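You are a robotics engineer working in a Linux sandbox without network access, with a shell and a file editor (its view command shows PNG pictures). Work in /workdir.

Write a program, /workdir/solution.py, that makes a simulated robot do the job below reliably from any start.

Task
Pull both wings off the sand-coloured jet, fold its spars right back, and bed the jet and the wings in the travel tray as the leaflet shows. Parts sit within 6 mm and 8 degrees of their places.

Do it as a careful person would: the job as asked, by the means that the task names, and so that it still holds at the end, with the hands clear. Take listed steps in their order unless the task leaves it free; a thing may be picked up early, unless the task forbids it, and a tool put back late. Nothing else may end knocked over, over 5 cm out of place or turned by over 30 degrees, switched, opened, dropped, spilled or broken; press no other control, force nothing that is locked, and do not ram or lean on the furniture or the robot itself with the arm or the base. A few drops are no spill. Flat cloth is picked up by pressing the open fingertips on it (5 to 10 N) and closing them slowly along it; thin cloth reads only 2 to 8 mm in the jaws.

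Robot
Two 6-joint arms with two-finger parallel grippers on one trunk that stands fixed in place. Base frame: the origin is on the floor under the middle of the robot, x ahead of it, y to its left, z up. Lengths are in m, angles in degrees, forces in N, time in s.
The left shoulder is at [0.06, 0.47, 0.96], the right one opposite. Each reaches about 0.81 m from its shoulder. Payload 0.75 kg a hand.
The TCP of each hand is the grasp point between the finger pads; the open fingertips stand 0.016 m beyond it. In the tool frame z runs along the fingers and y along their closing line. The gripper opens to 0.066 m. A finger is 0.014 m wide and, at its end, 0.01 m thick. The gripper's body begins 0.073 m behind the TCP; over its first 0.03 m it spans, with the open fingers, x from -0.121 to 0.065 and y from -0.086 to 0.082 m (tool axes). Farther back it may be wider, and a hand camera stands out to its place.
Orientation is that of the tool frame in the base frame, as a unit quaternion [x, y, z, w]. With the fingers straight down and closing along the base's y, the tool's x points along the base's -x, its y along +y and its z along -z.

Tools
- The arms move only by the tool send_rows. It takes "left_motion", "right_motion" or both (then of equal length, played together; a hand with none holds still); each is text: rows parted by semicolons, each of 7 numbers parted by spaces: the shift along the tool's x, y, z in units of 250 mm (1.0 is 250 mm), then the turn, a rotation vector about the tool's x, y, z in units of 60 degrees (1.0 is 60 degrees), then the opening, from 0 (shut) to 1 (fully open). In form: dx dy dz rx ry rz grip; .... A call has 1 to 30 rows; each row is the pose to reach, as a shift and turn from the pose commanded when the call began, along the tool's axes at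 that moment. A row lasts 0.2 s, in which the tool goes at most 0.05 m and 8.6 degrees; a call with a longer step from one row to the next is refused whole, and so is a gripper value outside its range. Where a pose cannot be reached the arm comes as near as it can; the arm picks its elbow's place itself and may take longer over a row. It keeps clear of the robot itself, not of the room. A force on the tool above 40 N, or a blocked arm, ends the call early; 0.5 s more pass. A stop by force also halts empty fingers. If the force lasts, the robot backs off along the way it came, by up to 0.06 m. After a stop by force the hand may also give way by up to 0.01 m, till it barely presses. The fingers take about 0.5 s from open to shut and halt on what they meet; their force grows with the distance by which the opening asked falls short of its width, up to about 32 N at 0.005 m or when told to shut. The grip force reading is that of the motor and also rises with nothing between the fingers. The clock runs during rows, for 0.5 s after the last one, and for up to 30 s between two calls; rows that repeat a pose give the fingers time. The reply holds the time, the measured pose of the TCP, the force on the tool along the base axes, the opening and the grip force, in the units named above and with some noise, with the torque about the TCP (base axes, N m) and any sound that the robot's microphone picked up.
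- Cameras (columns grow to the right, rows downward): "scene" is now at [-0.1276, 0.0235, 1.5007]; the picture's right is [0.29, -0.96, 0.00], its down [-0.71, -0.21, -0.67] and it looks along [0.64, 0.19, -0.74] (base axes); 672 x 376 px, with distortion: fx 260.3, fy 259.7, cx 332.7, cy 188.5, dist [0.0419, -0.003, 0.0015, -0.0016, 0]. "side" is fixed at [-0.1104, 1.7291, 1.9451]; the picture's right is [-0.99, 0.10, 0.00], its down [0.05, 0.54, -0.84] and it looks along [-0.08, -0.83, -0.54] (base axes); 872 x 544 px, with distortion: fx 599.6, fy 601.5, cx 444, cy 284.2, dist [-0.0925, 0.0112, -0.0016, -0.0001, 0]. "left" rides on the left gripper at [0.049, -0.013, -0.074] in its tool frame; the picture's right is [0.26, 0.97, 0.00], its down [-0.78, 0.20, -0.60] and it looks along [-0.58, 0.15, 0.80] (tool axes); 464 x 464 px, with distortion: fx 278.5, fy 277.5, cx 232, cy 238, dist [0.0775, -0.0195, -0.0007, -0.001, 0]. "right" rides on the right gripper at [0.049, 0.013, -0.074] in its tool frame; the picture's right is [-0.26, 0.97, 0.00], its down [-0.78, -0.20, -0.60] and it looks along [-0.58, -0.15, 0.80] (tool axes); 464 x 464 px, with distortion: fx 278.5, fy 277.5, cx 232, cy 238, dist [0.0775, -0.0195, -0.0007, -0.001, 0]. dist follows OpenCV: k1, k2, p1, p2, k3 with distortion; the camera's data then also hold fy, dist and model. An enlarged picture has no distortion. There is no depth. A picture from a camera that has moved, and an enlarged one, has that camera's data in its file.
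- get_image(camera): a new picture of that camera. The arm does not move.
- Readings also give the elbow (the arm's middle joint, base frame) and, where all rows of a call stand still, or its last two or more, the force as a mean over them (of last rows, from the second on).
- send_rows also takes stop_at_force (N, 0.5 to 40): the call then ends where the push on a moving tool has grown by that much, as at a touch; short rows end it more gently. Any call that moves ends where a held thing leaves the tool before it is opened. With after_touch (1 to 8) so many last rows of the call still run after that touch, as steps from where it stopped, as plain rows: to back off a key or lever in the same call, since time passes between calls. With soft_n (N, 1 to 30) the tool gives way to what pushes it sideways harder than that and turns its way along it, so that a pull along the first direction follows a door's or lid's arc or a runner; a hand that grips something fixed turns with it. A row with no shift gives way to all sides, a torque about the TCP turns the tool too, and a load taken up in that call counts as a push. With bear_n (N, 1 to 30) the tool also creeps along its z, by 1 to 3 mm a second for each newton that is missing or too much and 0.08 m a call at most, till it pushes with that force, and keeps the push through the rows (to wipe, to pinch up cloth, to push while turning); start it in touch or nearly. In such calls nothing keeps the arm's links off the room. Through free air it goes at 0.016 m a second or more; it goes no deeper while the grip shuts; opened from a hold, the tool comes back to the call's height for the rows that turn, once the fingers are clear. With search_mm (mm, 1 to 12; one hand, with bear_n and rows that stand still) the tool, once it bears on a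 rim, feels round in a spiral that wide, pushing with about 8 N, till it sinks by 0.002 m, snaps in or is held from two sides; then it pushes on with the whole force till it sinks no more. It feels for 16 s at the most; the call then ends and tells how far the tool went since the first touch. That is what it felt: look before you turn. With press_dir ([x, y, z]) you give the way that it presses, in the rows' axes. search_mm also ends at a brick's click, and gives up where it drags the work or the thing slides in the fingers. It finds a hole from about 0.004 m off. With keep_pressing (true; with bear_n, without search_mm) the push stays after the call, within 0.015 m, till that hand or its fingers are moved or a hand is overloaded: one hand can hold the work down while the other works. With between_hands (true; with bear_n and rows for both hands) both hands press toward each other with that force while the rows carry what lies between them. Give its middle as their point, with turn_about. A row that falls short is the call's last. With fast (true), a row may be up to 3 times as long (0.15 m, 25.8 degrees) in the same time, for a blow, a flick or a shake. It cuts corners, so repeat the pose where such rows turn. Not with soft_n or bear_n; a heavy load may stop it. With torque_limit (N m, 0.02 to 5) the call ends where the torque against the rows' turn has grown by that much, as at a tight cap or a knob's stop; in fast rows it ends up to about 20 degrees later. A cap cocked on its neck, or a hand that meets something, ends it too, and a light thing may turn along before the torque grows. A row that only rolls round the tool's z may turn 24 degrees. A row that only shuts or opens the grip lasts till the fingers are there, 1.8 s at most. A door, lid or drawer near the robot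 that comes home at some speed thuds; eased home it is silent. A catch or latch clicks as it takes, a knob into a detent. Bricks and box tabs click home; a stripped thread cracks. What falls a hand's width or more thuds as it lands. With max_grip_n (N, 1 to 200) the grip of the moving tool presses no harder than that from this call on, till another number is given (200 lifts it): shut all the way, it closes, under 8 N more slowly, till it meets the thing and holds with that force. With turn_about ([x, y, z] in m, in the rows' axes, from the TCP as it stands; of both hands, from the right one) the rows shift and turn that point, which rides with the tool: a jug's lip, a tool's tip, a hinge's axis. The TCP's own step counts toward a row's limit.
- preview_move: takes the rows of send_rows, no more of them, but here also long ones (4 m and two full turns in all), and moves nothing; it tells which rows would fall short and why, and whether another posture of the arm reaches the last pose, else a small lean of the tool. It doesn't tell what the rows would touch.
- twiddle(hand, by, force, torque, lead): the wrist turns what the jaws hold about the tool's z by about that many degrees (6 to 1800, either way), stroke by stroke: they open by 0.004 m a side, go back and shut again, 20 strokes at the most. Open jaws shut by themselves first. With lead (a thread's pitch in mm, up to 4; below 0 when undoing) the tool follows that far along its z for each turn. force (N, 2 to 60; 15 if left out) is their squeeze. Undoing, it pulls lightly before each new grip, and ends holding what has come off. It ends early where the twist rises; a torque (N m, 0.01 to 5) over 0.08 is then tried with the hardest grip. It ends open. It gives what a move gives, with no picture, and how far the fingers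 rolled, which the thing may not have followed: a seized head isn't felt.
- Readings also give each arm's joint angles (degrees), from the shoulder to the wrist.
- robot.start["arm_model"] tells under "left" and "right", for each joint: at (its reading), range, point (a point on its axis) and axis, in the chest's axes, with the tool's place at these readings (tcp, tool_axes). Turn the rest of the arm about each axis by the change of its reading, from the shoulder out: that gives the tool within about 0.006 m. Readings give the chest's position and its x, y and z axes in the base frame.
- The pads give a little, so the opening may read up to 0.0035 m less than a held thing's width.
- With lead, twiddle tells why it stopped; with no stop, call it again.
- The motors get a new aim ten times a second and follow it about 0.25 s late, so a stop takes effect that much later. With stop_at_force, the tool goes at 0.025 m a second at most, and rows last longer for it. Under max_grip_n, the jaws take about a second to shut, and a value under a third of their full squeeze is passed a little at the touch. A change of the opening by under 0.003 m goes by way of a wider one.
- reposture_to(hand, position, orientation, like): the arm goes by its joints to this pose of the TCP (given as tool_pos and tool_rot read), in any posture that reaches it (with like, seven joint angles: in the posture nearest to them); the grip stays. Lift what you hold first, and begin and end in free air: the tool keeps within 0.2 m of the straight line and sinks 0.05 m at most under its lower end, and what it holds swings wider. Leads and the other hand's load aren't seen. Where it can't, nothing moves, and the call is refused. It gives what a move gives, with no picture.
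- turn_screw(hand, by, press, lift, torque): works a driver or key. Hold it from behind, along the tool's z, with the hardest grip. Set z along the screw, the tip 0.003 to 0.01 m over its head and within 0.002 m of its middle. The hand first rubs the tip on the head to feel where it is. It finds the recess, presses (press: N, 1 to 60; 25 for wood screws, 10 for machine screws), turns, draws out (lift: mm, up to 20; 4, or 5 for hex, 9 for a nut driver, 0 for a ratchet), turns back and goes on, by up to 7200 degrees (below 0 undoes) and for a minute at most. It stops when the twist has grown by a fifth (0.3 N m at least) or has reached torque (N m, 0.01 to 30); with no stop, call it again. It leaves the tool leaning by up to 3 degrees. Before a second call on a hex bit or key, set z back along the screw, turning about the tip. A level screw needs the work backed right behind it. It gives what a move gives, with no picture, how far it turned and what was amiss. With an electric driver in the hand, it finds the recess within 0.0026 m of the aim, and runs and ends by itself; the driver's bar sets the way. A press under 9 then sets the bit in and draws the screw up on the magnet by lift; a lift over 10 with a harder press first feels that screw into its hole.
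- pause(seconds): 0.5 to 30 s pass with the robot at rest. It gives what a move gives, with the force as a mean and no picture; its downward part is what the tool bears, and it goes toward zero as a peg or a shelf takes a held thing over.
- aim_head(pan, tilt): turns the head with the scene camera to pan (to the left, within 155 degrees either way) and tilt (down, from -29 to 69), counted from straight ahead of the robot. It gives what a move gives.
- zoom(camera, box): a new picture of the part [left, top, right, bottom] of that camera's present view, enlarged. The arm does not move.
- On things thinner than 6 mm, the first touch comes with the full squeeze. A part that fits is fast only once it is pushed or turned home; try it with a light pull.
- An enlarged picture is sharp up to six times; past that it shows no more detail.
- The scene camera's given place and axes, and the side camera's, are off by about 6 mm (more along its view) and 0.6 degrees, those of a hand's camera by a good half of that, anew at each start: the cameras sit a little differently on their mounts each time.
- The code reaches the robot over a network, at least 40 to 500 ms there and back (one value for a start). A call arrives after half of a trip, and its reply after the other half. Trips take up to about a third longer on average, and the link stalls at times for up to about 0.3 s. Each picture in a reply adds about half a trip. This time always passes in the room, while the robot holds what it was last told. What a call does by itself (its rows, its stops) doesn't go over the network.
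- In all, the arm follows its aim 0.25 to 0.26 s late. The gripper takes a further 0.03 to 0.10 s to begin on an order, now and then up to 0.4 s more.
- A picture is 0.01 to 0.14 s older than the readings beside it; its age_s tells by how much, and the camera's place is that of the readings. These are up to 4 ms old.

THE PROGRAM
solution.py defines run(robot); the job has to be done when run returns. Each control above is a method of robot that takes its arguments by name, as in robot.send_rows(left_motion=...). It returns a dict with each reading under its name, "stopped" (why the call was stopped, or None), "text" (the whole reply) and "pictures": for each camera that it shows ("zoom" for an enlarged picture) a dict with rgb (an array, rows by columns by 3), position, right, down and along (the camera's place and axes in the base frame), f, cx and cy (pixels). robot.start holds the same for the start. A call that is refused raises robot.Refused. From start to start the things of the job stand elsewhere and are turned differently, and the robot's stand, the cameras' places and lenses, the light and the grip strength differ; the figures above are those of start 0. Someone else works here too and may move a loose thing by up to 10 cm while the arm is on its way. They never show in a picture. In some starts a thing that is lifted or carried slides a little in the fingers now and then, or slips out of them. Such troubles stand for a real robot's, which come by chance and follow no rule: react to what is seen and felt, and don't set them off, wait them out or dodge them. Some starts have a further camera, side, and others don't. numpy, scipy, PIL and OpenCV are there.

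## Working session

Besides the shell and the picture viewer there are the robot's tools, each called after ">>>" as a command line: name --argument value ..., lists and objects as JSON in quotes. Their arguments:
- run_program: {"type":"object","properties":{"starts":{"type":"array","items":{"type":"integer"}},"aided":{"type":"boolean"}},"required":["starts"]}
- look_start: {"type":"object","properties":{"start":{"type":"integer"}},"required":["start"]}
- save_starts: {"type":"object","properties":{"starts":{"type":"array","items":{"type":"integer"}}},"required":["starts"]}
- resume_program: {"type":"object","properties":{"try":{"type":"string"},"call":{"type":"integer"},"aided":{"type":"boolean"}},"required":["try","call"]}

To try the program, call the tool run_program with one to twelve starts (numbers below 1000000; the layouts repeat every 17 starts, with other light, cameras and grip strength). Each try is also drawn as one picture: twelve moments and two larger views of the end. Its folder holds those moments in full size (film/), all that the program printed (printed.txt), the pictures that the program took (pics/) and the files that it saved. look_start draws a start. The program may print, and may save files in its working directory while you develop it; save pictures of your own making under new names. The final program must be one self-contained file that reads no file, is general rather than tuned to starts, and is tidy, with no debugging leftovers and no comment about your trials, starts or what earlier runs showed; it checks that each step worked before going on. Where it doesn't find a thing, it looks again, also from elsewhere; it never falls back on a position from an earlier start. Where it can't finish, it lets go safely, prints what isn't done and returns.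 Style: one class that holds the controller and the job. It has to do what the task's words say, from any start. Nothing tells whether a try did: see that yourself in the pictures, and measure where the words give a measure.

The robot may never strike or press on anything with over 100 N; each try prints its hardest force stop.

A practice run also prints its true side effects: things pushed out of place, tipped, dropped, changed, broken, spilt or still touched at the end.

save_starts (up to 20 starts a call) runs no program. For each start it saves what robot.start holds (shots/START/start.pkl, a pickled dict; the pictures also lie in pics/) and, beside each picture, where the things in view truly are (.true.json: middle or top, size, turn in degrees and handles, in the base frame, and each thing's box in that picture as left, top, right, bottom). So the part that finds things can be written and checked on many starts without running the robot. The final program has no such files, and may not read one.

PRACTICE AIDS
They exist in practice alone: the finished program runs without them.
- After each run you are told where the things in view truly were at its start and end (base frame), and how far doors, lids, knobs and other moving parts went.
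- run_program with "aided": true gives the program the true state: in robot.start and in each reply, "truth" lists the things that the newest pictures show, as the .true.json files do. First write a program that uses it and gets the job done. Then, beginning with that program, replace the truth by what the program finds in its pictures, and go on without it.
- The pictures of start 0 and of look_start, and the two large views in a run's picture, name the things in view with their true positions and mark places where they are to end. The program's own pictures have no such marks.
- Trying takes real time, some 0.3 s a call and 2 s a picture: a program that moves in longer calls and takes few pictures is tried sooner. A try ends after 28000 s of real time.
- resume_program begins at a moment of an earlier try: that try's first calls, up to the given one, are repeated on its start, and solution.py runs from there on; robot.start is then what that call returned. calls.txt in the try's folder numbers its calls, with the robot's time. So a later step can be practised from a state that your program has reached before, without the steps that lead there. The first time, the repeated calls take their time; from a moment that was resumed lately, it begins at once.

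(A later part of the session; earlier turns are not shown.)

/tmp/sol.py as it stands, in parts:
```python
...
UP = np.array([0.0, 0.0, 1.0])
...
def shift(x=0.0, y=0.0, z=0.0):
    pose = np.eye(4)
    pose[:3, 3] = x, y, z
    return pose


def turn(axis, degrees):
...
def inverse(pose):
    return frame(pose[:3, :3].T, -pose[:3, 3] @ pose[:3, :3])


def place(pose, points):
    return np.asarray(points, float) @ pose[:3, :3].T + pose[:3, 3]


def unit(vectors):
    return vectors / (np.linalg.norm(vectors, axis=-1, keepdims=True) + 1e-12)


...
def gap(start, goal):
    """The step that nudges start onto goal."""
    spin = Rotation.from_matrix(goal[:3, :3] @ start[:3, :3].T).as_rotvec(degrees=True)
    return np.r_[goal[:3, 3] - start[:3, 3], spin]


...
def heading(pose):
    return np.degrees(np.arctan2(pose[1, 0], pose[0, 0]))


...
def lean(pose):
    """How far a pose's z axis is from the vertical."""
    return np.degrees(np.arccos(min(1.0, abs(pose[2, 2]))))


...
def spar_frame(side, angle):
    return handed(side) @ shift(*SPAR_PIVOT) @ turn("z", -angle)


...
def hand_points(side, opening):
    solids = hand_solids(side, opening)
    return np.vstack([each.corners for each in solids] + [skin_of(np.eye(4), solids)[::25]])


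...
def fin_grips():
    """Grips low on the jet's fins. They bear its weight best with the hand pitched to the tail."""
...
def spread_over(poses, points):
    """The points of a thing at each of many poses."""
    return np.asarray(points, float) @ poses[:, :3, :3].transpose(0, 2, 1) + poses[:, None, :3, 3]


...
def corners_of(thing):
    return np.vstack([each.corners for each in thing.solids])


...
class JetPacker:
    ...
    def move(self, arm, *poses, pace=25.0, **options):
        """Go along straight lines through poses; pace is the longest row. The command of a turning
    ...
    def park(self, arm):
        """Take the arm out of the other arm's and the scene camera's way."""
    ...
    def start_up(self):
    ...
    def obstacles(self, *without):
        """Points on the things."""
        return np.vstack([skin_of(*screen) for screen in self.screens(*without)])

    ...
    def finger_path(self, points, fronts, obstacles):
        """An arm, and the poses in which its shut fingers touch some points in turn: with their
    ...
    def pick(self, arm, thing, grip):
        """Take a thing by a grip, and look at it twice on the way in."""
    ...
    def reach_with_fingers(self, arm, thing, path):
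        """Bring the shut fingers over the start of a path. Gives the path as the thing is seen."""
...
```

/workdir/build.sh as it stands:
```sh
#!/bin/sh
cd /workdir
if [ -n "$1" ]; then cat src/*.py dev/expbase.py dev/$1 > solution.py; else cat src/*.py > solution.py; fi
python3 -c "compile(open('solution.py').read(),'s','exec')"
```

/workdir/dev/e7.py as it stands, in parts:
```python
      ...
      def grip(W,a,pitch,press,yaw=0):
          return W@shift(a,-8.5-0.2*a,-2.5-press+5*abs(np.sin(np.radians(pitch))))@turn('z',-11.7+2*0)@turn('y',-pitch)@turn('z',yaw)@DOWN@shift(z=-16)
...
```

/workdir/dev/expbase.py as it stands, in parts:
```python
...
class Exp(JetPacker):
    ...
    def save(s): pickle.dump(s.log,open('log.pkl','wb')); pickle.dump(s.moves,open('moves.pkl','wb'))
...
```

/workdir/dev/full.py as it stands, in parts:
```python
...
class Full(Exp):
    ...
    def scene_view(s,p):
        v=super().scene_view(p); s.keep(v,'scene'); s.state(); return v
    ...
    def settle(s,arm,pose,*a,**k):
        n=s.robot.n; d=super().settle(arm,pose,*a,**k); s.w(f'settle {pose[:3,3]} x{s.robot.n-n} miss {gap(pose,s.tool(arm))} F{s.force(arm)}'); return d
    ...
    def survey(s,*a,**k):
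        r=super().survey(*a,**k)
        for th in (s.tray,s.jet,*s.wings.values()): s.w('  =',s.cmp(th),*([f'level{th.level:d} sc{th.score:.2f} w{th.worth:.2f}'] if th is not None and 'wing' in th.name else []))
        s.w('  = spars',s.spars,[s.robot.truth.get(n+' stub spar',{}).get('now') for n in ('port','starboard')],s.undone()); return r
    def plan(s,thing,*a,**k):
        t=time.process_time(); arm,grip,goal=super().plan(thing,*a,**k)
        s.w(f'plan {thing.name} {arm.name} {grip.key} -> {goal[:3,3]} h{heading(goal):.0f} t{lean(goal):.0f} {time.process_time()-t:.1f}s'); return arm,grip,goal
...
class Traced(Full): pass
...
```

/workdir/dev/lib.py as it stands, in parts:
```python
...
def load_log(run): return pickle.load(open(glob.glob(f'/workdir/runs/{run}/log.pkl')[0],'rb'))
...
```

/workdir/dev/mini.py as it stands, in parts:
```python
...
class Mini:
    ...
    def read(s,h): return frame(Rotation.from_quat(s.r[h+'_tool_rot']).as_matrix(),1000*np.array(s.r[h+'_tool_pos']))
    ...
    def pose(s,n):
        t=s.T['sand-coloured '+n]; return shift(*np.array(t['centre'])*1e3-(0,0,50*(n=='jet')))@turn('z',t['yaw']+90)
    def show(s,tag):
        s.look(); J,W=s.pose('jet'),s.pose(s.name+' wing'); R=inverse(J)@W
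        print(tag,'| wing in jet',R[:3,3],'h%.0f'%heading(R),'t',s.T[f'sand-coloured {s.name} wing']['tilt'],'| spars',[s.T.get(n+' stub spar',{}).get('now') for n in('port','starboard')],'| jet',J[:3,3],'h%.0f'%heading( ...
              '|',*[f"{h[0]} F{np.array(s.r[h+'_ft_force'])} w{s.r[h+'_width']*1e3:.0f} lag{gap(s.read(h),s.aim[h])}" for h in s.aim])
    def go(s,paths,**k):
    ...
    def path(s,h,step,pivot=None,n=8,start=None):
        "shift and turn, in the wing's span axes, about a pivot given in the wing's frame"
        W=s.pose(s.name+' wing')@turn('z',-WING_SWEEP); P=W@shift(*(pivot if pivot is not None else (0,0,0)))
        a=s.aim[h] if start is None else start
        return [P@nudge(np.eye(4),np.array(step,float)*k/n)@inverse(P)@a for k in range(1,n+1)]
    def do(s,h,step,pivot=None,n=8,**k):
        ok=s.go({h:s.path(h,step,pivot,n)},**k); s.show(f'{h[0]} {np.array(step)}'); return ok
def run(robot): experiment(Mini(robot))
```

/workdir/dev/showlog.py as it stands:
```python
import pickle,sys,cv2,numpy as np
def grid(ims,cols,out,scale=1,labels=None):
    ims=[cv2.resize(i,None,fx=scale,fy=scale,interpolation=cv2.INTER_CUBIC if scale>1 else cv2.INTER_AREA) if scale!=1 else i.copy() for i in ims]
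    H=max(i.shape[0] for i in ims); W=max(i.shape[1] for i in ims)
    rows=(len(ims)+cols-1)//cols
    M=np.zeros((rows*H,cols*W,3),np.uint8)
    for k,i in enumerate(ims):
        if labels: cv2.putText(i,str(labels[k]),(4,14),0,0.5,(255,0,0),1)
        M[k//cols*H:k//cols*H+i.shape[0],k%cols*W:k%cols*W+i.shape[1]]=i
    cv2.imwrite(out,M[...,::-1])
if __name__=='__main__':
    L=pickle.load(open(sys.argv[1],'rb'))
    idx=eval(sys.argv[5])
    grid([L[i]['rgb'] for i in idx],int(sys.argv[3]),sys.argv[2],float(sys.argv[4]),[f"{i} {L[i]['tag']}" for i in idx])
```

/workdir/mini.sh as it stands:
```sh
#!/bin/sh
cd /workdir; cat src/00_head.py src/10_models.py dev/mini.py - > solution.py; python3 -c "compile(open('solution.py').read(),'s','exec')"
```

>>> resume_program --try "027_start17" --call 104 --aided true

```text
start 17: the program ran to its end; ended at 317 s after 34 calls; force stops 0; side effects: show starboard spar is still touched; show starboard wing is still touched; picture: runs/030_start17/film.png
truly, at the start (base frame, m): sand-coloured jet middle [0.551, 0.23, 0.8], turned -102.0 degrees; sand-coloured port wing middle [0.394, 0.167, 0.753], turned -97.0 degrees; sand-coloured starboard wing middle [0.635, 0.169, 0.794], turned -90.0 degrees; travel board middle [0.505, 0.0, 0.747], turned -90.0 degrees; port stub spar middle [0.462, 0.199, 0.797], turned to 0.0 degrees (shut 48.0, open 0.0); travel tray middle [0.485, -0.215, 0.763], turned -90.0 degrees
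truly, at the end (base frame, m): sand-coloured jet middle [0.457, 0.227, 0.861], turned -22.0 degrees; sand-coloured port wing middle [0.394, 0.167, 0.753], turned -97.0 degrees; sand-coloured starboard wing middle [0.521, 0.3, 0.834], turned -11.0 degrees; starboard stub spar middle [0.525, 0.287, 0.831], turned to 5.4 degrees (shut 48.0, open 0.0); port stub spar middle [0.465, 0.136, 0.835], turned to 0.2 degrees (shut 48.0, open 0.0); travel board middle [0.505, 0.0, 0.747], turned -90.0 degrees; travel tray middle [0.485, -0.215, 0.763], turned -90.0 degrees; travel leaflet middle [0.833, -0.125, 0.873], turned -95.0 degrees; gear housing middle [0.617, 0.515, 0.431], turned -90.0 degrees; engine kit board middle [0.735, 0.315, 0.418], turned -90.0 degrees
truly, parts that move: port stub spar turns from 48 (shut) to 0 (open) degrees: 0 at the start, 0 to 3.5 on the way, 0.2 at the end; starboard stub spar turns from 48 (shut) to 0 (open) degrees: 0.4 at the start, 0 to 6.9 on the way, 5.4 at the end
  0   0   0 -24   0   0] | wing in jet [ 93. -41.  40.] h11 t 4 | spars [1.6, 4.5] | jet [440. 197. 752.] h70 t 4 | l F[-0. -9.  2.] w37 lag[17. 40.  2.  1. -1.  4.] r F[ 4. 10. -1.] w15 lag[ 10. -13.  -6.  -1.   1.  -1.]
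   STOP stopped in row 5 (right hand): the held thing left the tool; the comma
l [ 0  0  0 12  0  0] | wing in jet [ 93. -35.  40.] h15 t 11 | spars [0.1, 0.9] | jet [459. 229. 758.] h70 t 8 | l F[-2.  0. -0.] w37 lag[0. 0. 0. 0. 0. 0.] r F[-1. -2.  0.] w0 lag[0. 0. 0. 0. 0. 0.]
   STOP stopped in row 1 (right hand): the held thing left the tool; the comma
l [ 0  0  0 12  0  0] | wing in jet [ 92. -37.  41.] h15 t 11 | spars [0.1, 1.0] | jet [459. 229. 759.] h70 t 9 | l F[1. 0. 0.] w36 lag[0. 0. 0. 0. 0. 0.] r F[ 0. -0.  1.] w0 lag[0. 0. 0. 0. 0. 0.]
l [  0   0   0 -24   0   0] | wing in jet [ 92. -36.  31.] h14 t 19 | spars [0.1, 1.2] | jet [458. 231. 776.] h72 t 17 | l F[ 5. -1. -0.] w27 lag[ 0.  0.  5. -0.  0. -0.] r F[ 0.  0. -1.] w0 lag[0. 0. 0. 0. 0. 0.]
l [ 0  0  0 12  0  0] | wing in jet [ 92. -34.  26.] h14 t 25 | spars [0.1, 1.4] | jet [460. 233. 791.] h70 t 22 | l F[-3.  0.  1.] w27 lag[-2. -3. -4.  0.  2. -0.] r F[1. 0. 0.] w0 lag[0. 0. 0. 0. 0. 0.]
l [  0   0   0   0   0 -15] | wing in jet [ 92. -38.  30.] h9 t 23 | spars [0.1, 4.8] | jet [438. 250. 786.] h58 t 21 | l F[-5. -0.  1.] w26 lag[-2. -3. -3.  0.  1. -1.] r F[0. 0. 0.] w0 lag[0. 0. 0. 0. 0. 0.]
l [ 0  0  0  0  0 30] | wing in jet [ 91. -34.  23.] h13 t 23 | spars [0.1, 0.0] | jet [461. 227. 787.] h75 t 21 | l F[ 4.  0. -0.] w26 lag[ 2.  2.  6. -0.  0.  1.] r F[-0.  1. -0.] w0 lag[-0.  0.  0.  0.  0.  0.]
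l [  0   0   0   0   0 -15] | wing in jet [ 91. -34.  22.] h9 t 31 | spars [0.1, 5.1] | jet [458. 233. 806.] h69 t 29 | l F[-2.  1.  5.] w20 lag[-6. -2. -9.  1.  3. -1.] r F[ 0.  1. -0.] w0 lag[-0.  0.  0.  0.  0.  0.]
l [  0   0   0   0   0 -15] | wing in jet [ 92. -32.  22.] h9 t 33 | spars [0.1, 5.8] | jet [445. 252. 810.] h55 t 31 | l F[-2.  2.  6.] w20 lag[ -9.  -6. -11.   1.   2.  -1.] r F[ 0.  0. -0.] w0 lag[-0.  0.  0.  0.  0.  0.]
l [ 0  0  0  0  0 30] | wing in jet [ 90. -28.  19.] h15 t 29 | spars [0.2, 0.0] | jet [460. 224. 805.] h71 t 27 | l F[ 4. -1. -0.] w20 lag[-0.  5.  1. -0.  3.  3.] r F[-0.  0.  0.] w0 lag[-0.  0.  0.  0. -0.  0.]
l [  0   0   0   0   0 -15] | wing in jet [ 92. -32.  23.] h11 t 34 | spars [0.2, 5.5] | jet [457. 227. 811.] h68 t 31 | l F[-2.  1.  5.] w18 lag[-4. -1. -7.  0.  2. -0.] r F[ 0. -0.  0.] w0 lag[-0.  0.  0.  0. -0.  0.]
```

```bash
cd /workdir; head -6 runs/030_start17/printed.txt | cut -c1-200; cat > dev/t49.py <<'E'
from lib import *
np.set_printoptions(precision=0)
L=load_log(sys.argv[1]); name='starboard'; last=None; lt=-99
for i,e in enumerate(L):
    T=e['truth']; 
    try: j=T['sand-coloured jet']; w=T[f'sand-coloured {name} wing']; a=T[name+' stub spar']['now']
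    except KeyError: continue
    if j['tilt']>2: continue
    J=shift(*np.array(j['centre'])*1e3-(0,0,50))@turn('z',j['yaw']+90)@spar_frame(1,a); W=inverse(J)@shift(*np.array(w['centre'])*1e3)@turn('z',w['yaw']+90)
    cur=np.r_[W[:3,3],heading(W),w['tilt'],a]; t=e['read']['t']
    if t-lt>int(sys.argv[2]): print(e['n'],int(t),cur); lt=t
E
cd dev; python3 t49.py 027_start17 60; python3 t49.py 027_start15 60 | head -12
```

```text
start | wing in jet [ 94. -40.  44.] h13 t 3 | spars [0.5, 0.4] | jet [442. 180. 751.] h74 t 1 | l F[ 2. -1. -0.] w45 lag[0. 0. 0. 0. 0. 0.] r F[ 0.  1. -2.] w15 lag[0. 0. 0. 0. 0. 0.]
l [  0   0 -10   0   5   0] | wing in jet [ 92. -39.  43.] h13 t 4 | spars [0.9, 0.5] | jet [444. 180. 752.] h74 t 2 | l F[-2.  0.  1.] w45 lag[-1.  1. -8. -0.  1.  0.] r F[-0.  0. -2.] w15 lag[-1.  1
l [  0   0 -10   0   5   0] | wing in jet [ 92. -39.  38.] h11 t 10 | spars [1.5, 3.3] | jet [445. 181. 758.] h73 t 8 | l F[-1.  0.  3.] w42 lag[-3. -1. -9.  0.  1.  0.] r F[ 0.  1. -1.] w15 lag[-1.  
l [30  0  0  0  0  0] | wing in jet [ 92. -41.  36.] h9 t 12 | spars [3.5, 6.4] | jet [439. 187. 760.] h72 t 9 | l F[-6. -6.  3.] w40 lag[ 8. 23. -7.  1.  1.  2.] r F[ 1.  4. -1.] w15 lag[ 5. -6. -1. 
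l [30  0  0  0  0  0] | wing in jet [ 92. -40.  35.] h9 t 14 | spars [2.7, 6.9] | jet [439. 195. 764.] h70 t 11 | l F[ -6. -11.   1.] w39 lag[16. 44. -8.  1.  0.  5.] r F[ 3.  9. -3.] w15 lag[ 11. -12
l [ 0  0  0 12  0  0] | wing in jet [ 92. -39.  33.] h10 t 18 | spars [2.5, 5.9] | jet [444. 196. 772.] h69 t 15 | l F[ -8. -11.   5.] w38 lag[  8.  41. -13.   3.   3.   5.] r F[ 5. 11. -1.] w14 lag[ 
15 25 [39.  1. -3. 12.  3.  0.]
32 96 [39.  1. -3. 12.  3.  0.]
49 164 [39.  1. -3. 12.  3.  0.]
81 233 [38.  3. -2. 12.  3.  0.]
120 320 [36.  6. -4. 16.  4.  3.]
146 390 [35.  5. -4. 16.  4.  3.]
189 494 [35.  8. -1. 19.  5.  4.]
215 562 [34.  7. -1. 18.  5.  4.]
234 622 [34.  7. -1. 20.  3.  6.]
261 689 [34.  8. -1. 21.  4.  7.]
282 756 [32. 10. -1. 23.  4.  7.]
308 824 [32. 10. -1. 23.  4.  6.]
333 887 [32. 10. -1. 23.  4.  6.]
365 958 [31. 10. -1. 24.  4. 11.]
394 1032 [30. 12. -1. 25.  4. 13.]
416 1097 [29. 12. -1. 25.  4. 14.]
444 1168 [28. 13. -1. 29.  4. 14.]
471 1240 [26. 14. -1. 30.  4. 14.]
495 1301 [25. 13. -1. 30.  4. 13.]
516 1363 [25. 13. -1. 30.  4. 13.]
538 1428 [25. 14. -1. 30.  4. 13.]
565 1489 [24. 16. -1. 33.  5. 16.]
589 1560 [24. 16. -1. 34.  5. 17.]
610 1624 [24. 16. -1. 34.  5. 18.]
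633 1685 [26. 20.  0. 38.  4. 20.]
654 1757 [33. 25.  0. 40.  4. 18.]
675 1832 [ 44.  31. -44.  61.   0.  25.]
7 8 [78. -6. -1. 32. 12.  3.]
26 77 [78. -6. -1. 32. 12.  3.]
40 139 [78. -6. -1. 32. 12.  3.]
54 210 [78. -6. -1. 32. 12.  3.]
79 284 [78. -8. -1. 32. 12.  4.]
92 350 [78. -8. -1. 32. 12.  4.]
121 411 [ 78. -10.  -1.  31.  12.   4.]
137 483 [ 78. -10.  -1.  31.  12.   4.]
```

```bash
cd /workdir; python3 - <<'E'
s=open('dev/mini.py').read()
s=s.replace('''def run(robot)''','''    def jmove(s,h,d,n=8,**k):
        J=s.pose('jet'); a=s.aim[h]; return s.go({h:[shift(*J[:3,:3]@np.array(d,float)*i/n)@a for i in range(1,n+1)]+[shift(*J[:3,:3]@np.array(d,float))@a]},**k)
    def jaws(s,h,g): s.grip[h]=g; s.go({h:[s.aim[h]]*3})
def run(robot)''')
s=s.replace('''print(tag,'| wing in jet',R[:3,3],'h%.0f'%heading(R),'t',s.T[f'sand-coloured {s.name} wing']['tilt'],'| spars',[s.T.get(n+' stub spar',{}).get('now') for n in('port','starboard')],'| jet',J[:3,3],'h%.0f'%heading(J),'t',s.T['sand-coloured jet']['tilt'],
              '|',*[f"{h[0]} F{np.array(s.r[h+'_ft_force'])} w{s.r[h+'_width']*1e3:.0f} lag{gap(s.read(h),s.aim[h])}" for h in s.aim])''','''a=s.T[s.name+' stub spar']['now']; R=inverse(spar_frame(1,a))@R; f=lambda v: ' '.join('%.0f'%x for x in v)
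        print(tag,'| rel',f(R[:3,3]),'h%.0f'%heading(R),'t%d'%s.T[f'sand-coloured {s.name} wing']['tilt'],'s%.0f'%a,'| jet',f(J[:3,3]),'h%.0f'%heading(J),'t%d'%s.T['sand-coloured jet']['tilt'],
              '|',*[f"F {f(s.r[h+'_ft_force'])} w{s.r[h+'_width']*1e3:.0f} lag {f(gap(s.read(h),s.aim[h])[:3])};" for h in s.aim])''')
s=s.replace("s.show(f'{h[0]} {np.array(step)}')","s.show(h[0]+','.join(map(str,step)))")
open('dev/mini.py','w').write(s)
E
./mini.sh <<'E'
def experiment(m):
    m.jaws('right',0.4); m.jmove('right',(-15,0,35)); m.jaws('right',0); m.jmove('right',(95,25,0)); m.jmove('right',(0,0,-25)); m.show('touch')
    m.jmove('right',(0,0,-22)); m.show('press')
    m.jaws('left',0.9); m.do('left',(48,-1,-3,0,0,0)); m.jaws('left',0); m.show('regrip')
    for k in range(5): m.do('left',(0,12,0,0,0,3),(50,0,0))
    m.go({'left':[m.aim['left']]*30}); m.show('wait')
E
```

```text
(no output)
```

>>> resume_program --try "027_start17" --call 104 --aided true

```text
start 17: the program ran to its end; ended at 319 s after 26 calls; force stops 0; side effects: show jet is still touched; show starboard wing is still touched; picture: runs/031_start17/film.png
truly, at the start (base frame, m): sand-coloured jet middle [0.551, 0.23, 0.8], turned -102.0 degrees; sand-coloured port wing middle [0.394, 0.167, 0.753], turned -97.0 degrees; sand-coloured starboard wing middle [0.635, 0.169, 0.794], turned -90.0 degrees; travel board middle [0.505, 0.0, 0.747], turned -90.0 degrees; port stub spar middle [0.462, 0.199, 0.797], turned to 0.0 degrees (shut 48.0, open 0.0); travel tray middle [0.485, -0.215, 0.763], turned -90.0 degrees
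truly, at the end (base frame, m): sand-coloured jet middle [0.434, 0.172, 0.8], turned 1.0 degrees; sand-coloured port wing middle [0.394, 0.166, 0.753], turned -94.0 degrees; sand-coloured starboard wing middle [0.469, 0.262, 0.796], turned 19.0 degrees; port stub spar middle [0.484, 0.091, 0.797], turned to 0.0 degrees (shut 48.0, open 0.0); starboard stub spar middle [0.482, 0.254, 0.798], turned to 2.4 degrees (shut 48.0, open 0.0); travel board middle [0.505, 0.0, 0.747], turned -90.0 degrees; travel tray middle [0.485, -0.215, 0.763], turned -90.0 degrees; travel leaflet middle [0.833, -0.125, 0.873], turned -95.0 degrees; gear housing middle [0.617, 0.515, 0.431], turned -90.0 degrees
truly, parts that move: port stub spar turns from 48 (shut) to 0 (open) degrees: 0 at the start, 0 to 0.5 on the way, 0 at the end; starboard stub spar turns from 48 (shut) to 0 (open) degrees: 0.4 at the start, 0.4 to 7.6 on the way, 2.4 at the end
touch | rel 35 6 -2 h16 t10 s7 | jet 446 172 759 h79 t8 | F -0 1 0 w42 lag 0 -1 -0; F 2 1 2 w0 lag -1 24 -16;
press | rel 36 6 2 h16 t6 s7 | jet 446 176 755 h78 t4 | F 0 2 0 w42 lag -2 -5 0; F 3 4 8 w0 lag -1 21 -36;
l48,-1,-3,0,0,0 | rel 35 7 -2 h17 t3 s2 | jet 446 176 750 h78 t0 | F -5 -1 1 w60 lag 1 3 -4; F -0 0 8 w0 lag -1 21 -35;
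regrip | rel 36 8 -1 h18 t2 s8 | jet 446 176 750 h77 t0 | F -4 -1 2 w29 lag -0 1 -5; F 2 3 7 w0 lag -1 21 -35;
l0,12,0,0,0,3 | rel 36 7 -2 h18 t3 s5 | jet 444 176 750 h79 t0 | F 6 -1 0 w28 lag -1 -0 -1; F -1 -1 11 w0 lag -1 21 -35;
l0,12,0,0,0,3 | rel 35 7 -2 h18 t3 s3 | jet 442 176 750 h82 t0 | F 6 -1 -1 w28 lag -1 -1 0; F -0 -0 5 w0 lag -1 21 -35;
l0,12,0,0,0,3 | rel 34 7 -2 h19 t3 s2 | jet 439 175 750 h85 t0 | F 4 -0 2 w27 lag -1 -2 1; F 0 0 8 w0 lag -1 21 -35;
l0,12,0,0,0,3 | rel 34 7 -2 h18 t3 s1 | jet 437 174 750 h88 t0 | F 5 1 0 w27 lag -3 -3 2; F -2 -3 12 w0 lag -1 21 -35;
l0,12,0,0,0,3 | rel 33 7 -2 h20 t3 s2 | jet 434 173 750 h91 t0 | F 5 0 -0 w26 lag -3 -4 2; F -1 -3 11 w0 lag -1 21 -35;
wait | rel 33 8 -1 h20 t3 s2 | jet 434 172 750 h91 t0 | F 5 0 0 w26 lag -2 -3 1; F -0 -1 9 w0 lag -2 21 -35;
```

```bash
cd /workdir; ./mini.sh <<'E'
def experiment(m):
    for k in range(5): m.do('left',(0,0,0,0,0,-7),(-8,-7,0))
    m.go({'left':[m.aim['left']]*30}); m.show('wait')
    for k in range(3): m.do('left',(15,0,0,0,0,0),(-8,-7,0))
    m.go({'left':[m.aim['left']]*30}); m.show('wait')
E
```

```text
(no output)
```

>>> resume_program --try "027_start17" --call 104 --aided true

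```text
start 17: the program ran to its end; ended at 315 s after 21 calls; force stops 0; side effects: show port spar is still touched; show starboard wing is still touched; picture: runs/032_start17/film.png
truly, at the start (base frame, m): sand-coloured jet middle [0.551, 0.23, 0.8], turned -102.0 degrees; sand-coloured port wing middle [0.394, 0.167, 0.753], turned -97.0 degrees; sand-coloured starboard wing middle [0.635, 0.169, 0.794], turned -90.0 degrees; travel board middle [0.505, 0.0, 0.747], turned -90.0 degrees; port stub spar middle [0.462, 0.199, 0.797], turned to 0.0 degrees (shut 48.0, open 0.0); travel tray middle [0.485, -0.215, 0.763], turned -90.0 degrees
truly, at the end (base frame, m): sand-coloured jet middle [0.442, 0.197, 0.851], turned -30.0 degrees; sand-coloured port wing middle [0.394, 0.167, 0.753], turned -97.0 degrees; sand-coloured starboard wing middle [0.521, 0.258, 0.833], turned -21.0 degrees; starboard stub spar middle [0.524, 0.243, 0.83], turned to 10.0 degrees (shut 48.0, open 0.0); port stub spar middle [0.446, 0.107, 0.819], turned to 23.3 degrees (shut 48.0, open 0.0); travel board middle [0.505, 0.0, 0.747], turned -90.0 degrees; travel tray middle [0.485, -0.215, 0.763], turned -90.0 degrees; travel leaflet middle [0.833, -0.125, 0.873], turned -95.0 degrees; engine kit board middle [0.735, 0.315, 0.418], turned -90.0 degrees
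truly, parts that move: port stub spar turns from 48 (shut) to 0 (open) degrees: 0 at the start, 0 to 25.9 on the way, 23.3 at the end; starboard stub spar turns from 48 (shut) to 0 (open) degrees: 0.4 at the start, 0.4 to 10 on the way, 10 at the end
l0,0,0,0,0,-7 | rel 37 5 -2 h14 t5 s6 | jet 440 181 757 h74 t2 | F -4 1 -1 w45 lag -0 -2 -5; F -0 1 -2 w15 lag 1 -1 -0;
l0,0,0,0,0,-7 | rel 36 5 -3 h15 t9 s7 | jet 438 186 762 h71 t6 | F -2 0 -2 w44 lag -3 -5 -5; F -1 1 -3 w15 lag 6 -5 -0;
l0,0,0,0,0,-7 | rel 36 6 -11 h15 t20 s7 | jet 437 190 777 h67 t17 | F -2 1 -0 w40 lag -7 -6 -6; F -2 1 -0 w15 lag 11 -9 -0;
l0,0,0,0,0,-7 | rel 36 9 -11 h16 t22 s8 | jet 436 192 782 h64 t19 | F -2 2 1 w40 lag -8 -6 -7; F -2 1 0 w15 lag 15 -11 -1;
l0,0,0,0,0,-7 | rel 35 8 -11 h16 t25 s8 | jet 434 194 792 h62 t23 | F -0 0 -1 w38 lag -9 -6 -7; F -3 2 2 w14 lag 19 -15 -2;
wait | rel 35 8 -10 h17 t27 s9 | jet 434 193 796 h62 t24 | F 1 0 1 w37 lag -9 -6 -7; F -2 2 -0 w15 lag 19 -15 -3;
l15,0,0,0,0,0 | rel 35 8 -11 h17 t27 s10 | jet 436 193 798 h62 t25 | F -4 -5 -1 w37 lag -3 7 -7; F -1 7 2 w15 lag 18 -16 -4;
l15,0,0,0,0,0 | rel 34 8 -13 h18 t28 s10 | jet 437 194 799 h61 t25 | F -5 -4 1 w37 lag 3 20 -7; F 0 6 0 w15 lag 18 -16 -4;
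l15,0,0,0,0,0 | rel 35 11 -14 h19 t28 s10 | jet 441 196 800 h60 t26 | F -5 -7 -0 w37 lag 7 30 -7; F -0 8 1 w14 lag 18 -18 -6;
wait | rel 35 11 -15 h19 t29 s10 | jet 442 197 801 h60 t27 | F -4 -7 -1 w37 lag 7 29 -6; F 1 8 1 w14 lag 18 -19 -8;
```

```bash
cd /workdir; cut -c1-168 runs/027_start15/res.txt | grep -v " view " | grep -v "settle" | grep -v "= tray" | sed -n 4,105p | sed 's/np.float64//g; s/starboard/stbd/g'
```

```text
[ 33   111s] SURVEY .
[ 52   192s]     = jet [ 45.  268.9  -0.6] h-20.7 t0.2 | err [-0.2  0.9 -0.6] dh0.3 tt0
[ 52   192s]     = stbd wing [150.1 170.5  47.3] h7.4 t11.6 | err [0.1 0.5 1.3] dh-0.6 tt12 level0 sc0.82 w5.81
[ 52   192s]     = port wing [-97.  143.6  50.5] h16.6 t2.7 | err [-0.   0.6  0.5] dh-0.4 tt3 level0 sc0.89 w4.25
[ 52   192s]     = spars {-1: (0.0), 1: (3.0)} [0.0, 3.3] ['the port spar is not folded', 'the stbd spar is not folded', 'the jet is not in its
[ 52   192s] TAKE_OFF port wing
[ 52   192s]   plan port wing left (-1, 5, -15, -1) -> [-120.   162.9   52. ] h17 t3 0.6s
[ 52   192s]   PICK left port wing (-1, 5, -15, -1)
[ 54   210s]     follow 0.79 n98 step[-0.5 -0.1 -0.4  0.5 -0.1  0.2] port wing [-97.5 143.5  50.1] h16.8 t2.6 | err [-0.5  0.5  0.1] dh-0.2 tt3
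[ 56   214s]     follow 0.77 n93 step[-0.1 -0.2 -0.1 -0.1  0.  -0. ] port wing [-97.6 143.3  50. ] h16.8 t2.6 | err [-0.6  0.3 -0. ] dh-0.2 tt3
[ 59   221s]     jaws 0.0 -> 38.0 gf 19.3 tool [-103.4  130.4   60.3] F[ 1.6 -2.1  0.5]
[ 60   221s]   follow 0.70 n80 step[-0.9  1.4 -0.7  0.1 -0.5  0. ] port wing [-98.5 144.7  49.3] h16.8 t2.1 | err [-1.5 -0.3 -0.7] dh-0.2 tt3
[ 63   226s]   jet came along 0.76 jet [ 27.2 283.3  -0.7] h-23.1 t0.6 | err [-0.3  0.1 -0.7] dh-0.1 tt0
[ 63   226s]   !! Trouble the port wing sits tight
[ 63   226s] RECOVER
[ 64   230s]   RELEASE left
[ 65   231s]     jaws 45.0 -> 45.2 gf 0.0 tool [-127.6  150.5   59.7] F[-1.   1.7  0.1]
[ 67   236s] SURVEY .
[ 86   316s]     = jet [ 26.2 283.1  -0.4] h-22.7 t0.2 | err [-1.   0.  -0.4] dh0.3 tt0
[ 86   316s]     = stbd wing [127.6 180.3  47.1] h4.9 t11.3 | err [-0.4  1.3  1.1] dh-0.1 tt12 level0 sc0.79 w5.50
[ 86   316s]     = port wing [-122.2  165.5   49.3] h16.3 t1.4 | err [-0.2  0.5  0.3] dh0.3 tt2 level0 sc0.89 w4.32
[ 86   316s]     = spars {-1: (0.0), 1: (3.0)} [0.0, 3.7] ['the port spar is not folded', 'the stbd spar is not folded', 'the jet is not in its
[ 86   316s] PULL_APART port wing
[ 86   316s]   !! NoWay the port wing does not point to the left
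[ 86   316s] PULL_APART stbd wing
[ 86   316s]   !! NoWay the stbd wing does not point to the left
[ 86   316s] BRING_JET_BETWEEN port wing
[ 86   316s]   !! NoWay no way was found to move the jet
[ 86   316s] BRING_JET_BETWEEN stbd wing
[ 86   316s]   plan jet right (0, 1, 35, 1) -> [-120.  200.    0.] h15 t0 0.3s
[ 89   342s]   PICK right jet (0, 1, 35, 1)
[ 92   351s]     follow 0.87 n100 step[-0.2 -2.6  0.6  0.9  1.1 -0.1] jet [ 26.1 280.5   0.2] h-22.8 t1.3 | err [-0.2 -3.4  0.2] dh0.2 tt0
[ 94   354s]     follow 0.89 n90 step[-0.2  0.4  0.3  0.3  0.1 -0. ] jet [ 25.9 280.9   0.5] h-22.8 t1.6 | err [-0.3 -3.2  0.5] dh0.2 tt0
[103   373s]     jaws 0.0 -> 1.8 gf 32.6 tool [ -0.  132.5  62.5] F[-0.8  0.5  0.3]
[103   373s]   SET_JET_DOWN right .
[103   373s]     LIFT right 20
[105   376s]       follow 0.86 n78 step[-1.6 -3.1 12.1  1.8 -1.   0.8] jet [ 24.2 277.8  12.6] h-22.0 t3.1 | err [ 0.2 -2.9  1.6] dh0.0 tt2
[107   378s]     follow 0.87 n79 step[-0.9  5.5  9.8 -3.1 -0.7 -0.1] jet [ 23.3 283.3  22.5] h-22.1 t0.8 | err [-1.3 -0.7  1.5] dh-0.1 tt1
[109   384s]     follow 0.91 n79 step[-123.9  -70.8   -8.9   -0.9    1.1   31.6] jet [-100.5  212.5   13.6] h9.6 t0.8 | err [-0.4 -1.8  2.6] dh-0.4 tt2
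[111   386s]     follow 0.89 n81 step[-19.7 -15.7   0.2  -0.1  -0.1   5.6] jet [-120.2  196.8   13.8] h15.2 t0.9 | err [-0.3 -1.4  2.8] dh0.2 tt2
[115   396s]     RELEASE right 60
[116   398s]       jaws 21.8 -> 22.0 gf 0.2 tool [-53.2  71.6  68.3] F[1.1 1.2 0.4]
[118   403s] SURVEY .
[137   483s]     = jet [-119.2  202.5   -0.3] h14.8 t0.1 | err [-0.3 -0.6 -0.3] dh-0.2 tt0
[137   483s]     = stbd wing [ 24.2 181.5  47. ] h41.2 t12.6 | err [-0.8  0.5  1. ] dh-0.8 tt12 level0 sc0.82 w5.65
[137   483s]     = port wing [-200.4  104.7   -3.3] h20.4 t13.1 | err [0.6 0.7 2.7] dh0.4 tt15 level0 sc0.73 w2.99
[137   483s]     = spars {-1: (0.5), 1: (4.0)} [0.2, 4.3] ['the port spar is not folded', 'the stbd spar is not folded', 'the jet is not in its
[137   483s] PULL_APART stbd wing
[137   483s]   !! NoWay no way was found to move the stbd wing
[137   483s] TAKE_OFF stbd wing
[137   483s]   plan stbd wing left (1, 5, 25, -1) -> [ 78.  212.3  47. ] h41 t13 1.3s
[137   483s]   PICK left stbd wing (1, 5, 25, -1)
[139   502s]     follow 0.78 n115 step[ 0.2  0.1 -0.1 -0.6  0.1 -0.3] stbd wing [ 24.4 181.6  46.9] h40.9 t13.1 | err [-0.6  0.6  0.9] dh-1.1 tt12
[142   508s]     follow 0.77 n111 step[ 0.1  0.  -0.5 -0.3 -0.1 -0.1] stbd wing [ 24.5 181.6  46.4] h40.8 t13.4 | err [-0.5  0.6  0.4] dh-1.2 tt12
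   STOPPED 147 send_rows stopped in row 2 (left hand): the held thing left the tool; the commanded pose is now the measured one
[147   519s]     HALT left ['stopped in row 2 (left hand): the held thing left the tool; the commanded pose is now the measured one'] [-2.9  2.8 -0.1]
[148   521s]     jaws 0.0 -> 0.0 gf 25.6 tool [ 29.6 176.8  62.8] F[-0.1  0.2 -0.7]
[148   521s]     !! Trouble the fingers missed the stbd wing
[148   521s] RECOVER
[148   521s]   RELEASE left
[149   522s]     jaws 20.0 -> 19.9 gf 0.2 tool [ 30.8 177.3  63.7] F[ 1.7 -1.3 -0.1]
[151   527s] SURVEY .
[171   611s]     = jet [-135.6  201.3   -3.7] h34.5 t3.7 | err [-0.5 -0.1  0.2] dh0.5 tt4
[171   611s]     = stbd wing [ 10.8 179.3  50.4] h24.2 t11.9 | err [-0.2  0.3  0.4] dh0.2 tt13 level0 sc0.80 w4.76
[171   611s]     = port wing [-215.1  102.8   -7.4] h13.4 t12.6 | err [-1.1 -0.2  0.6] dh-0.6 tt13 level0 sc0.86 w4.59
[171   611s]     = spars {-1: (0.0), 1: (48.0)} [0.2, 47.9] ['the port spar is not folded', 'the jet is not in its bed', 'the port wing is not in it
[171   611s] PULL_APART stbd wing
[171   611s]   !! NoWay the stbd wing does not point to the left
[171   611s] TAKE_OFF stbd wing
[171   611s]   plan stbd wing left (1, -8, 18, -1) -> [ 71.2 193.   50.4] h24 t12 0.5s
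[171   611s]   PICK left stbd wing (1, -8, 18, -1)
[173   629s]     follow 0.72 n81 step[ 0.1 -0.1 -0.2 -0.6  0.5 -0.2] stbd wing [ 10.9 179.2  50.3] h24.0 t12.4 | err [-0.1  0.2  0.3] dh-0.0 tt13
[175   632s]     follow 0.73 n77 step[-0.1  0.  -0.3 -0.9 -0.4 -0.1] stbd wing [ 10.8 179.3  49.9] h23.9 t13.3 | err [-0.2  0.3 -0.1] dh-0.1 tt13
[180   644s]     jaws 0.0 -> 44.3 gf 13.4 tool [  2.1 172.1  64.3] F[ 1.7 -2.8  0.9]
[181   644s]   follow 0.65 n62 step[-7.1 -1.8 -6.5  2.5  3.   3.2] stbd wing [  3.7 177.4  43.4] h27.2 t10.3 | err [11.7  0.4 -7.6] dh-0.8 tt12
   STOPPED 182 send_rows stopped in row 13 (left hand): the held thing left the tool; the commanded pose is now the measured one
[182   650s]   HALT left ['stopped in row 13 (left hand): the held thing left the tool; the commanded pose is now the measured one'] [-0.1  0.  -0.2]
[182   650s]   !! Trouble the left arm halted: stopped in row 13 (left hand): the held thing left the tool; the commanded pose is now the measured one
[182   650s] RECOVER
[182   650s]   RELEASE left
[183   652s]     jaws 32.3 -> 32.2 gf 0.6 tool [ 41.5 180.1  64.1] F[0.4 0.  0.9]
[185   656s] SURVEY .
[213   775s]     = none
[213   775s]     = spars {-1: (0.0), 1: (48.0)} [0.3, 48.0] ['the jet was not found']
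[213   775s] RECOVER
[213   775s]   RELEASE left
[214   798s]     jaws 72.9 -> 65.9 gf 0.2 tool [-48.9 168.3 138.3] F[ 0.3 -1.3 -0.6]
[216   803s] SURVEY .
[244   914s]     = none
[244   914s]     = spars {-1: (0.0), 1: (48.0)} [0.3, 48.0] ['the jet was not found']
[244   914s] RECOVER
[244   914s]   RELEASE left
[245   941s]     jaws 72.9 -> 65.9 gf 0.0 tool [-47.8 168.3 138.8] F[-0.7  0.3  0. ]
[247   946s] SURVEY .
[275  1060s]     = none
[275  1060s]     = spars {-1: (0.0), 1: (48.0)} [0.3, 48.0] ['the jet was not found']
[275  1060s] RECOVER
[275  1060s]   RELEASE left
[276  1085s]     jaws 72.9 -> 65.9 gf 0.0 tool [-47.6 168.5 139.4] F[-0.6 -0.1  0.5]
[278  1089s] SURVEY .
[306  1200s]     = none
[306  1200s]     = spars {-1: (0.0), 1: (48.0)} [0.3, 48.0] ['the jet was not found']
```

```bash
cd /workdir; awk '$0 ~ /^\[14[0-9] /' runs/027_start15/res.txt | cut -c1-150; awk '$0 ~ /^\[1(7[3-9]|8[0-2]) /' runs/027_start15/res.txt | cut -c1-150; python3 - <<'E'
import pickle,sys,cv2,numpy as np
sys.path.insert(0,'dev')
from showlog import grid
L=pickle.load(open('runs/027_start15/log.pkl','rb'))
idx=[i for i,e in enumerate(L) if e['n'] in (56,60,139,142,175,181)]
grid([L[i]['rgb'] for i in idx],3,'v/a.png',1.0,[L[i]['n'] for i in idx])
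E
```

```text
[141   508s]     settle [ 11.4 176.2  91.8] x2 miss [ 0.1 -0.3 -2.4 -0.1  0.1  0.2] F[ 3.8 -4.8 -0.5]
[142   508s]     view 41 left ok 0.88 n185 [ 0.3  0.  -0.4  0.  -0.  -0. ]
[142   508s]     follow 0.77 n111 step[ 0.1  0.  -0.5 -0.3 -0.1 -0.1] starboard wing [ 24.5 181.6  46.4] h40.8 t13.4 | err [-0.5  0.6  0.4] dh-1.2 tt1
[144   513s]     settle [ 21.9 176.9  70.8] x2 miss [-1.3 -0.  -0.6  0.1  0.3 -0.1] F[ 0.7 -1.5 -0.1]
[146   517s]     settle [ 27.4 177.1  60.1] x2 miss [ 1.1 -0.2  0.1 -0.3 -0.1 -0. ] F[ 1.9 -2.1 -1.4]
[147   519s]     HALT left ['stopped in row 2 (left hand): the held thing left the tool; the commanded pose is now the measured one'] [-2.9  2.8 -0.1]
[148   521s]     jaws 0.0 -> 0.0 gf 25.6 tool [ 29.6 176.8  62.8] F[-0.1  0.2 -0.7]
[148   521s]     !! Trouble the fingers missed the starboard wing
[148   521s] RECOVER
[148   521s]   RELEASE left
[149   522s]     jaws 20.0 -> 19.9 gf 0.2 tool [ 30.8 177.3  63.7] F[ 1.7 -1.3 -0.1]
[173   629s]     view 48 left ok 0.83 n218 [-0.5  0.1  0.2  0.1  0.1 -0. ]
[173   629s]     follow 0.72 n81 step[ 0.1 -0.1 -0.2 -0.6  0.5 -0.2] starboard wing [ 10.9 179.2  50.3] h24.0 t12.4 | err [-0.1  0.2  0.3] dh-0.0 tt13
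[174   632s]     settle [-11.5 176.   96.4] x1 miss [-1.1  0.1 -0.8  0.4  0.2  0. ] F[ 1.  -1.2 -0.5]
[175   632s]     view 49 left ok 0.80 n128 [ 0.1  0.  -0.2 -0.   0.  -0. ]
[175   632s]     follow 0.73 n77 step[-0.1  0.  -0.3 -0.9 -0.4 -0.1] starboard wing [ 10.8 179.3  49.9] h23.9 t13.3 | err [-0.2  0.3 -0.1] dh-0.1 tt13
[177   638s]     settle [ -3.6 173.4  74.7] x2 miss [ 0.2 -0.4  0.1 -0.1 -0.1  0. ] F[ 0.1 -0.1 -0.7]
[179   642s]     settle [  0.7 171.6  63.7] x2 miss [-0.9  0.4 -0.2  0.1  0.4  0. ] F[ 0.2 -0.3 -0.3]
[180   644s]     jaws 0.0 -> 44.3 gf 13.4 tool [  2.1 172.1  64.3] F[ 1.7 -2.8  0.9]
[181   644s]   view 50 left ok 0.86 n91 [ 0.2 -0.  -0.2  0.  -0.1 -0. ]
[181   644s]   follow 0.65 n62 step[-7.1 -1.8 -6.5  2.5  3.   3.2] starboard wing [  3.7 177.4  43.4] h27.2 t10.3 | err [11.7  0.4 -7.6] dh-0.8 tt12
[182   650s]   HALT left ['stopped in row 13 (left hand): the held thing left the tool; the commanded pose is now the measured one'] [-0.1  0.  -0.2]
[182   650s]   !! Trouble the left arm halted: stopped in row 13 (left hand): the held thing left the tool; the commanded pose is now the measured one
[182   650s] RECOVER
[182   650s]   RELEASE left
```

View /workdir/v/a.png

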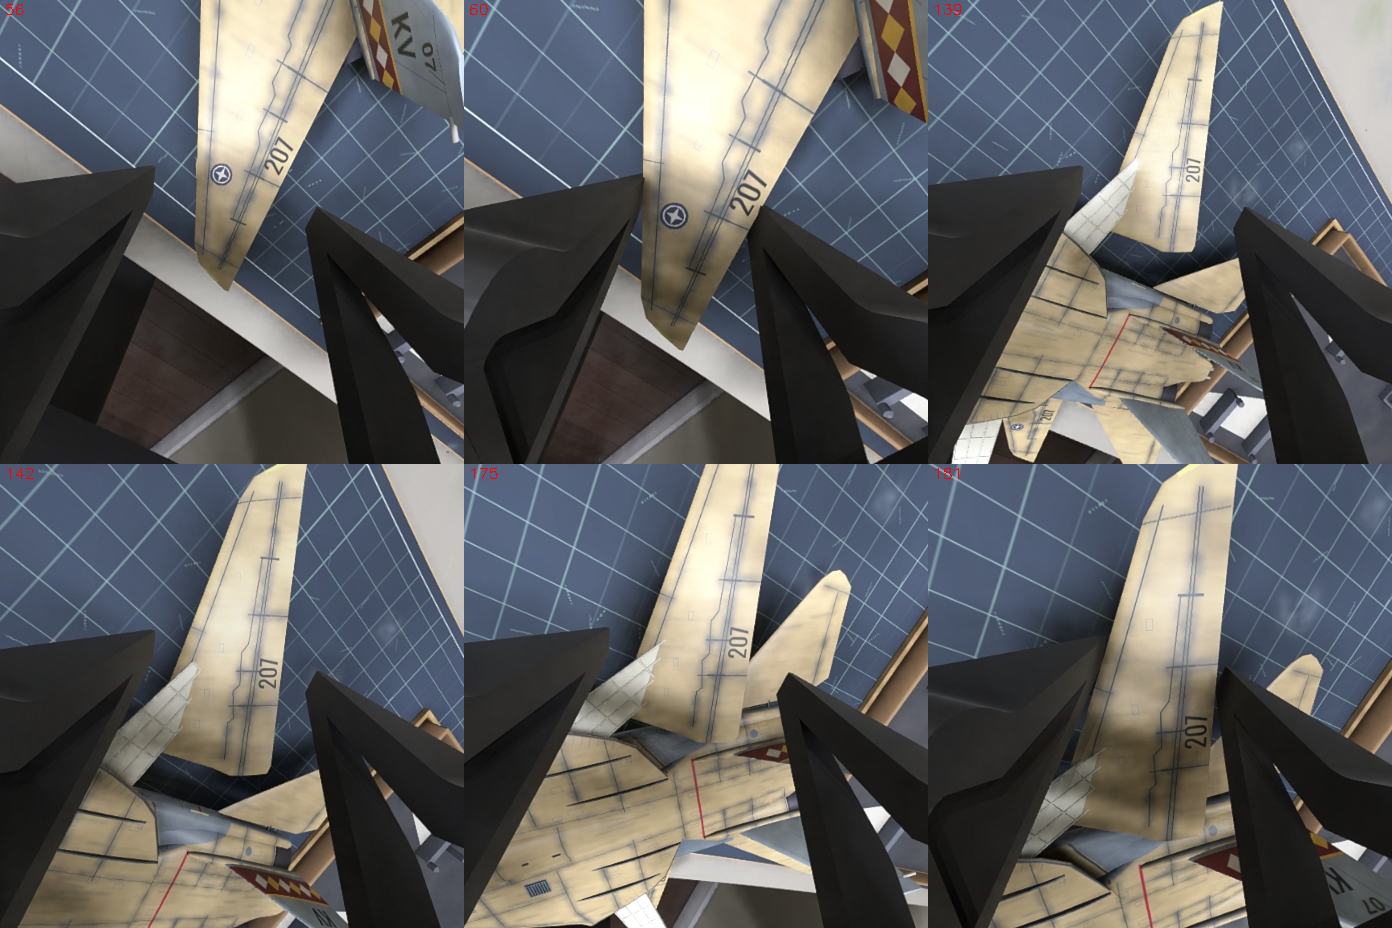

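```bash
cd /workdir; ./mini.sh <<'E'
def experiment(m):
    for k in range(3): m.r=m.robot.pause(seconds=30); m.show('wait')
    def wig(step,n):
        a=m.aim['left']; P=m.path('left',step,(-8,-7,0),1)[0]; N=m.path('left',[-v for v in step],(-8,-7,0),1)[0]
        m.go({'left':[P,P,a,N,N,a]*n}); m.show('wig%s'%(step,))
    for k in range(3): wig((0,14,0,0,0,0),15)
    for k in range(3): wig((0,0,0,0,0,6),15)
    for k in range(2): wig((25,0,0,0,0,0),15)
E
```

```text
(no output)
```

>>> resume_program --try "027_start17" --call 104 --aided true

```text
start 17: the program ran to its end; ended at 516 s after 37 calls; force stops 0; side effects: show starboard spar is still touched; show starboard wing is still touched; picture: runs/033_start17/film.png
truly, at the start (base frame, m): sand-coloured jet middle [0.551, 0.23, 0.8], turned -102.0 degrees; sand-coloured port wing middle [0.394, 0.167, 0.753], turned -97.0 degrees; sand-coloured starboard wing middle [0.635, 0.169, 0.794], turned -90.0 degrees; travel board middle [0.505, 0.0, 0.747], turned -90.0 degrees; port stub spar middle [0.462, 0.199, 0.797], turned to 0.0 degrees (shut 48.0, open 0.0); travel tray middle [0.485, -0.215, 0.763], turned -90.0 degrees
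truly, at the end (base frame, m): sand-coloured jet middle [0.437, 0.181, 0.829], turned -23.0 degrees; sand-coloured port wing middle [0.394, 0.167, 0.753], turned -97.0 degrees; sand-coloured starboard wing middle [0.495, 0.239, 0.806], turned -2.0 degrees; starboard stub spar middle [0.508, 0.238, 0.803], turned to -0.0 degrees (shut 48.0, open 0.0); port stub spar middle [0.468, 0.092, 0.815], turned to 48.0 degrees (shut 48.0, open 0.0); travel board middle [0.505, 0.0, 0.747], turned -90.0 degrees; travel tray middle [0.485, -0.215, 0.763], turned -90.0 degrees; travel leaflet middle [0.833, -0.125, 0.873], turned -95.0 degrees
truly, parts that move: port stub spar turns from 48 (shut) to 0 (open) degrees: 0 at the start, 0 to 48 on the way, 48 at the end; starboard stub spar turns from 48 (shut) to 0 (open) degrees: 0.4 at the start, -0 to 8.8 on the way, -0 at the end
wait | rel 34 9 -10 h19 t19 s9 | jet 445 180 775 h74 t16 | F 2 0 0 w39 lag -3 -3 -2; F 0 -2 -1 w15 lag -1 -0 -3;
wait | rel 33 9 -12 h19 t20 s9 | jet 446 180 778 h74 t17 | F 2 0 1 w38 lag -3 -2 -4; F -1 -0 0 w15 lag -1 -1 -5;
wait | rel 31 11 -12 h19 t21 s8 | jet 447 181 780 h73 t18 | F 2 -0 0 w38 lag -4 -2 -5; F -1 -2 1 w15 lag -2 -1 -6;
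wig(0, 14, 0, 0, 0, 0) | rel 30 12 -16 h19 t23 s6 | jet 450 181 784 h70 t20 | F 9 -1 2 w36 lag -8 -0 -5; F -1 -1 2 w14 lag -4 -0 -9;
wig(0, 14, 0, 0, 0, 0) | rel 27 13 -19 h20 t22 s-0 | jet 445 182 782 h67 t19 | F 6 -2 -1 w37 lag -3 0 0; F 0 -1 3 w14 lag -6 1 -8;
   STOP stopped in row 3 (right hand): the held thing left the tool; the comma
wig(0, 14, 0, 0, 0, 0) | rel 28 12 -19 h20 t22 s0 | jet 433 185 782 h67 t19 | F -4 2 -0 w37 lag 0 0 0; F -3 -2 -1 w0 lag 0 0 0;
wig(0, 0, 0, 0, 0, 6) | rel 25 12 -21 h19 t21 s0 | jet 434 185 779 h67 t18 | F 4 -1 1 w36 lag -1 -1 5; F 1 2 0 w0 lag -1 -1 -0;
wig(0, 0, 0, 0, 0, 6) | rel 24 13 -21 h20 t21 s-0 | jet 435 183 778 h67 t18 | F 4 -1 1 w36 lag -2 1 5; F -0 1 0 w0 lag -0 -0 0;
wig(0, 0, 0, 0, 0, 6) | rel 23 14 -21 h21 t21 s-0 | jet 434 183 778 h66 t18 | F 4 -2 2 w36 lag -1 1 3; F 0 0 1 w0 lag -0 0 0;
wig(25, 0, 0, 0, 0, 0) | rel 21 13 -20 h21 t20 s-0 | jet 435 181 776 h67 t17 | F 3 -2 1 w37 lag -0 4 2; F -0 0 -1 w0 lag -1 0 0;
wig(25, 0, 0, 0, 0, 0) | rel 20 12 -20 h21 t21 s-0 | jet 437 181 779 h67 t18 | F 3 -2 0 w36 lag -2 6 -1; F -0 1 0 w0 lag 0 0 0;
```

```bash
cd /workdir; cat > dev/e_pry.py <<'E'

def run(robot):
    e=Traced(robot)
    try:
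        e.survey(e.start_up()); s=e; wing=s.wings[1]; jet=s.jet
        holder,hold,_=s.plan(jet,[jet.pose],grips=[g for g in fin_grips() if g.key[1]==1],arms=[s.right])
        pivot=jet.pose@spar_frame(1,0)
        poses=np.array([pivot@turn('z',-a)@inverse(pivot)@wing.pose for a in np.linspace(-10,14,5)])
        pts=spread_over(poses,[(25,3.3,0)])[:,0]; fronts=poses[:,:3,:3]@np.array([0.364,0.931,0]); fronts=unit(fronts*(1,1,0))
        s.arms=[s.left]; arm,path=s.finger_path(pts-5*UP,fronts,np.vstack([s.obstacles(wing),place(jet.pose@hold.pose,hand_points(-1,2))])); s.arms=s.left,s.right
        print(hold.key,lean(path[0]),[p[:3,3] for p in path])
        s.park(s.left); s.pick(holder,jet,hold); s.clear_the_way=lambda a:None
        path=s.reach_with_fingers(arm,wing,path); s.settle(arm,path[0],within=1.5,tries=3,pace=5); s.move(arm,path[1],pace=4); s.scene_view(place(jet.pose,corners_of(jet)))
        print('calls',e.robot.n)
    finally: e.save()
E
cat dev/full.py dev/e_pry.py > dev/tmp.py; ./build.sh tmp.py
```

```text
(no output)
```

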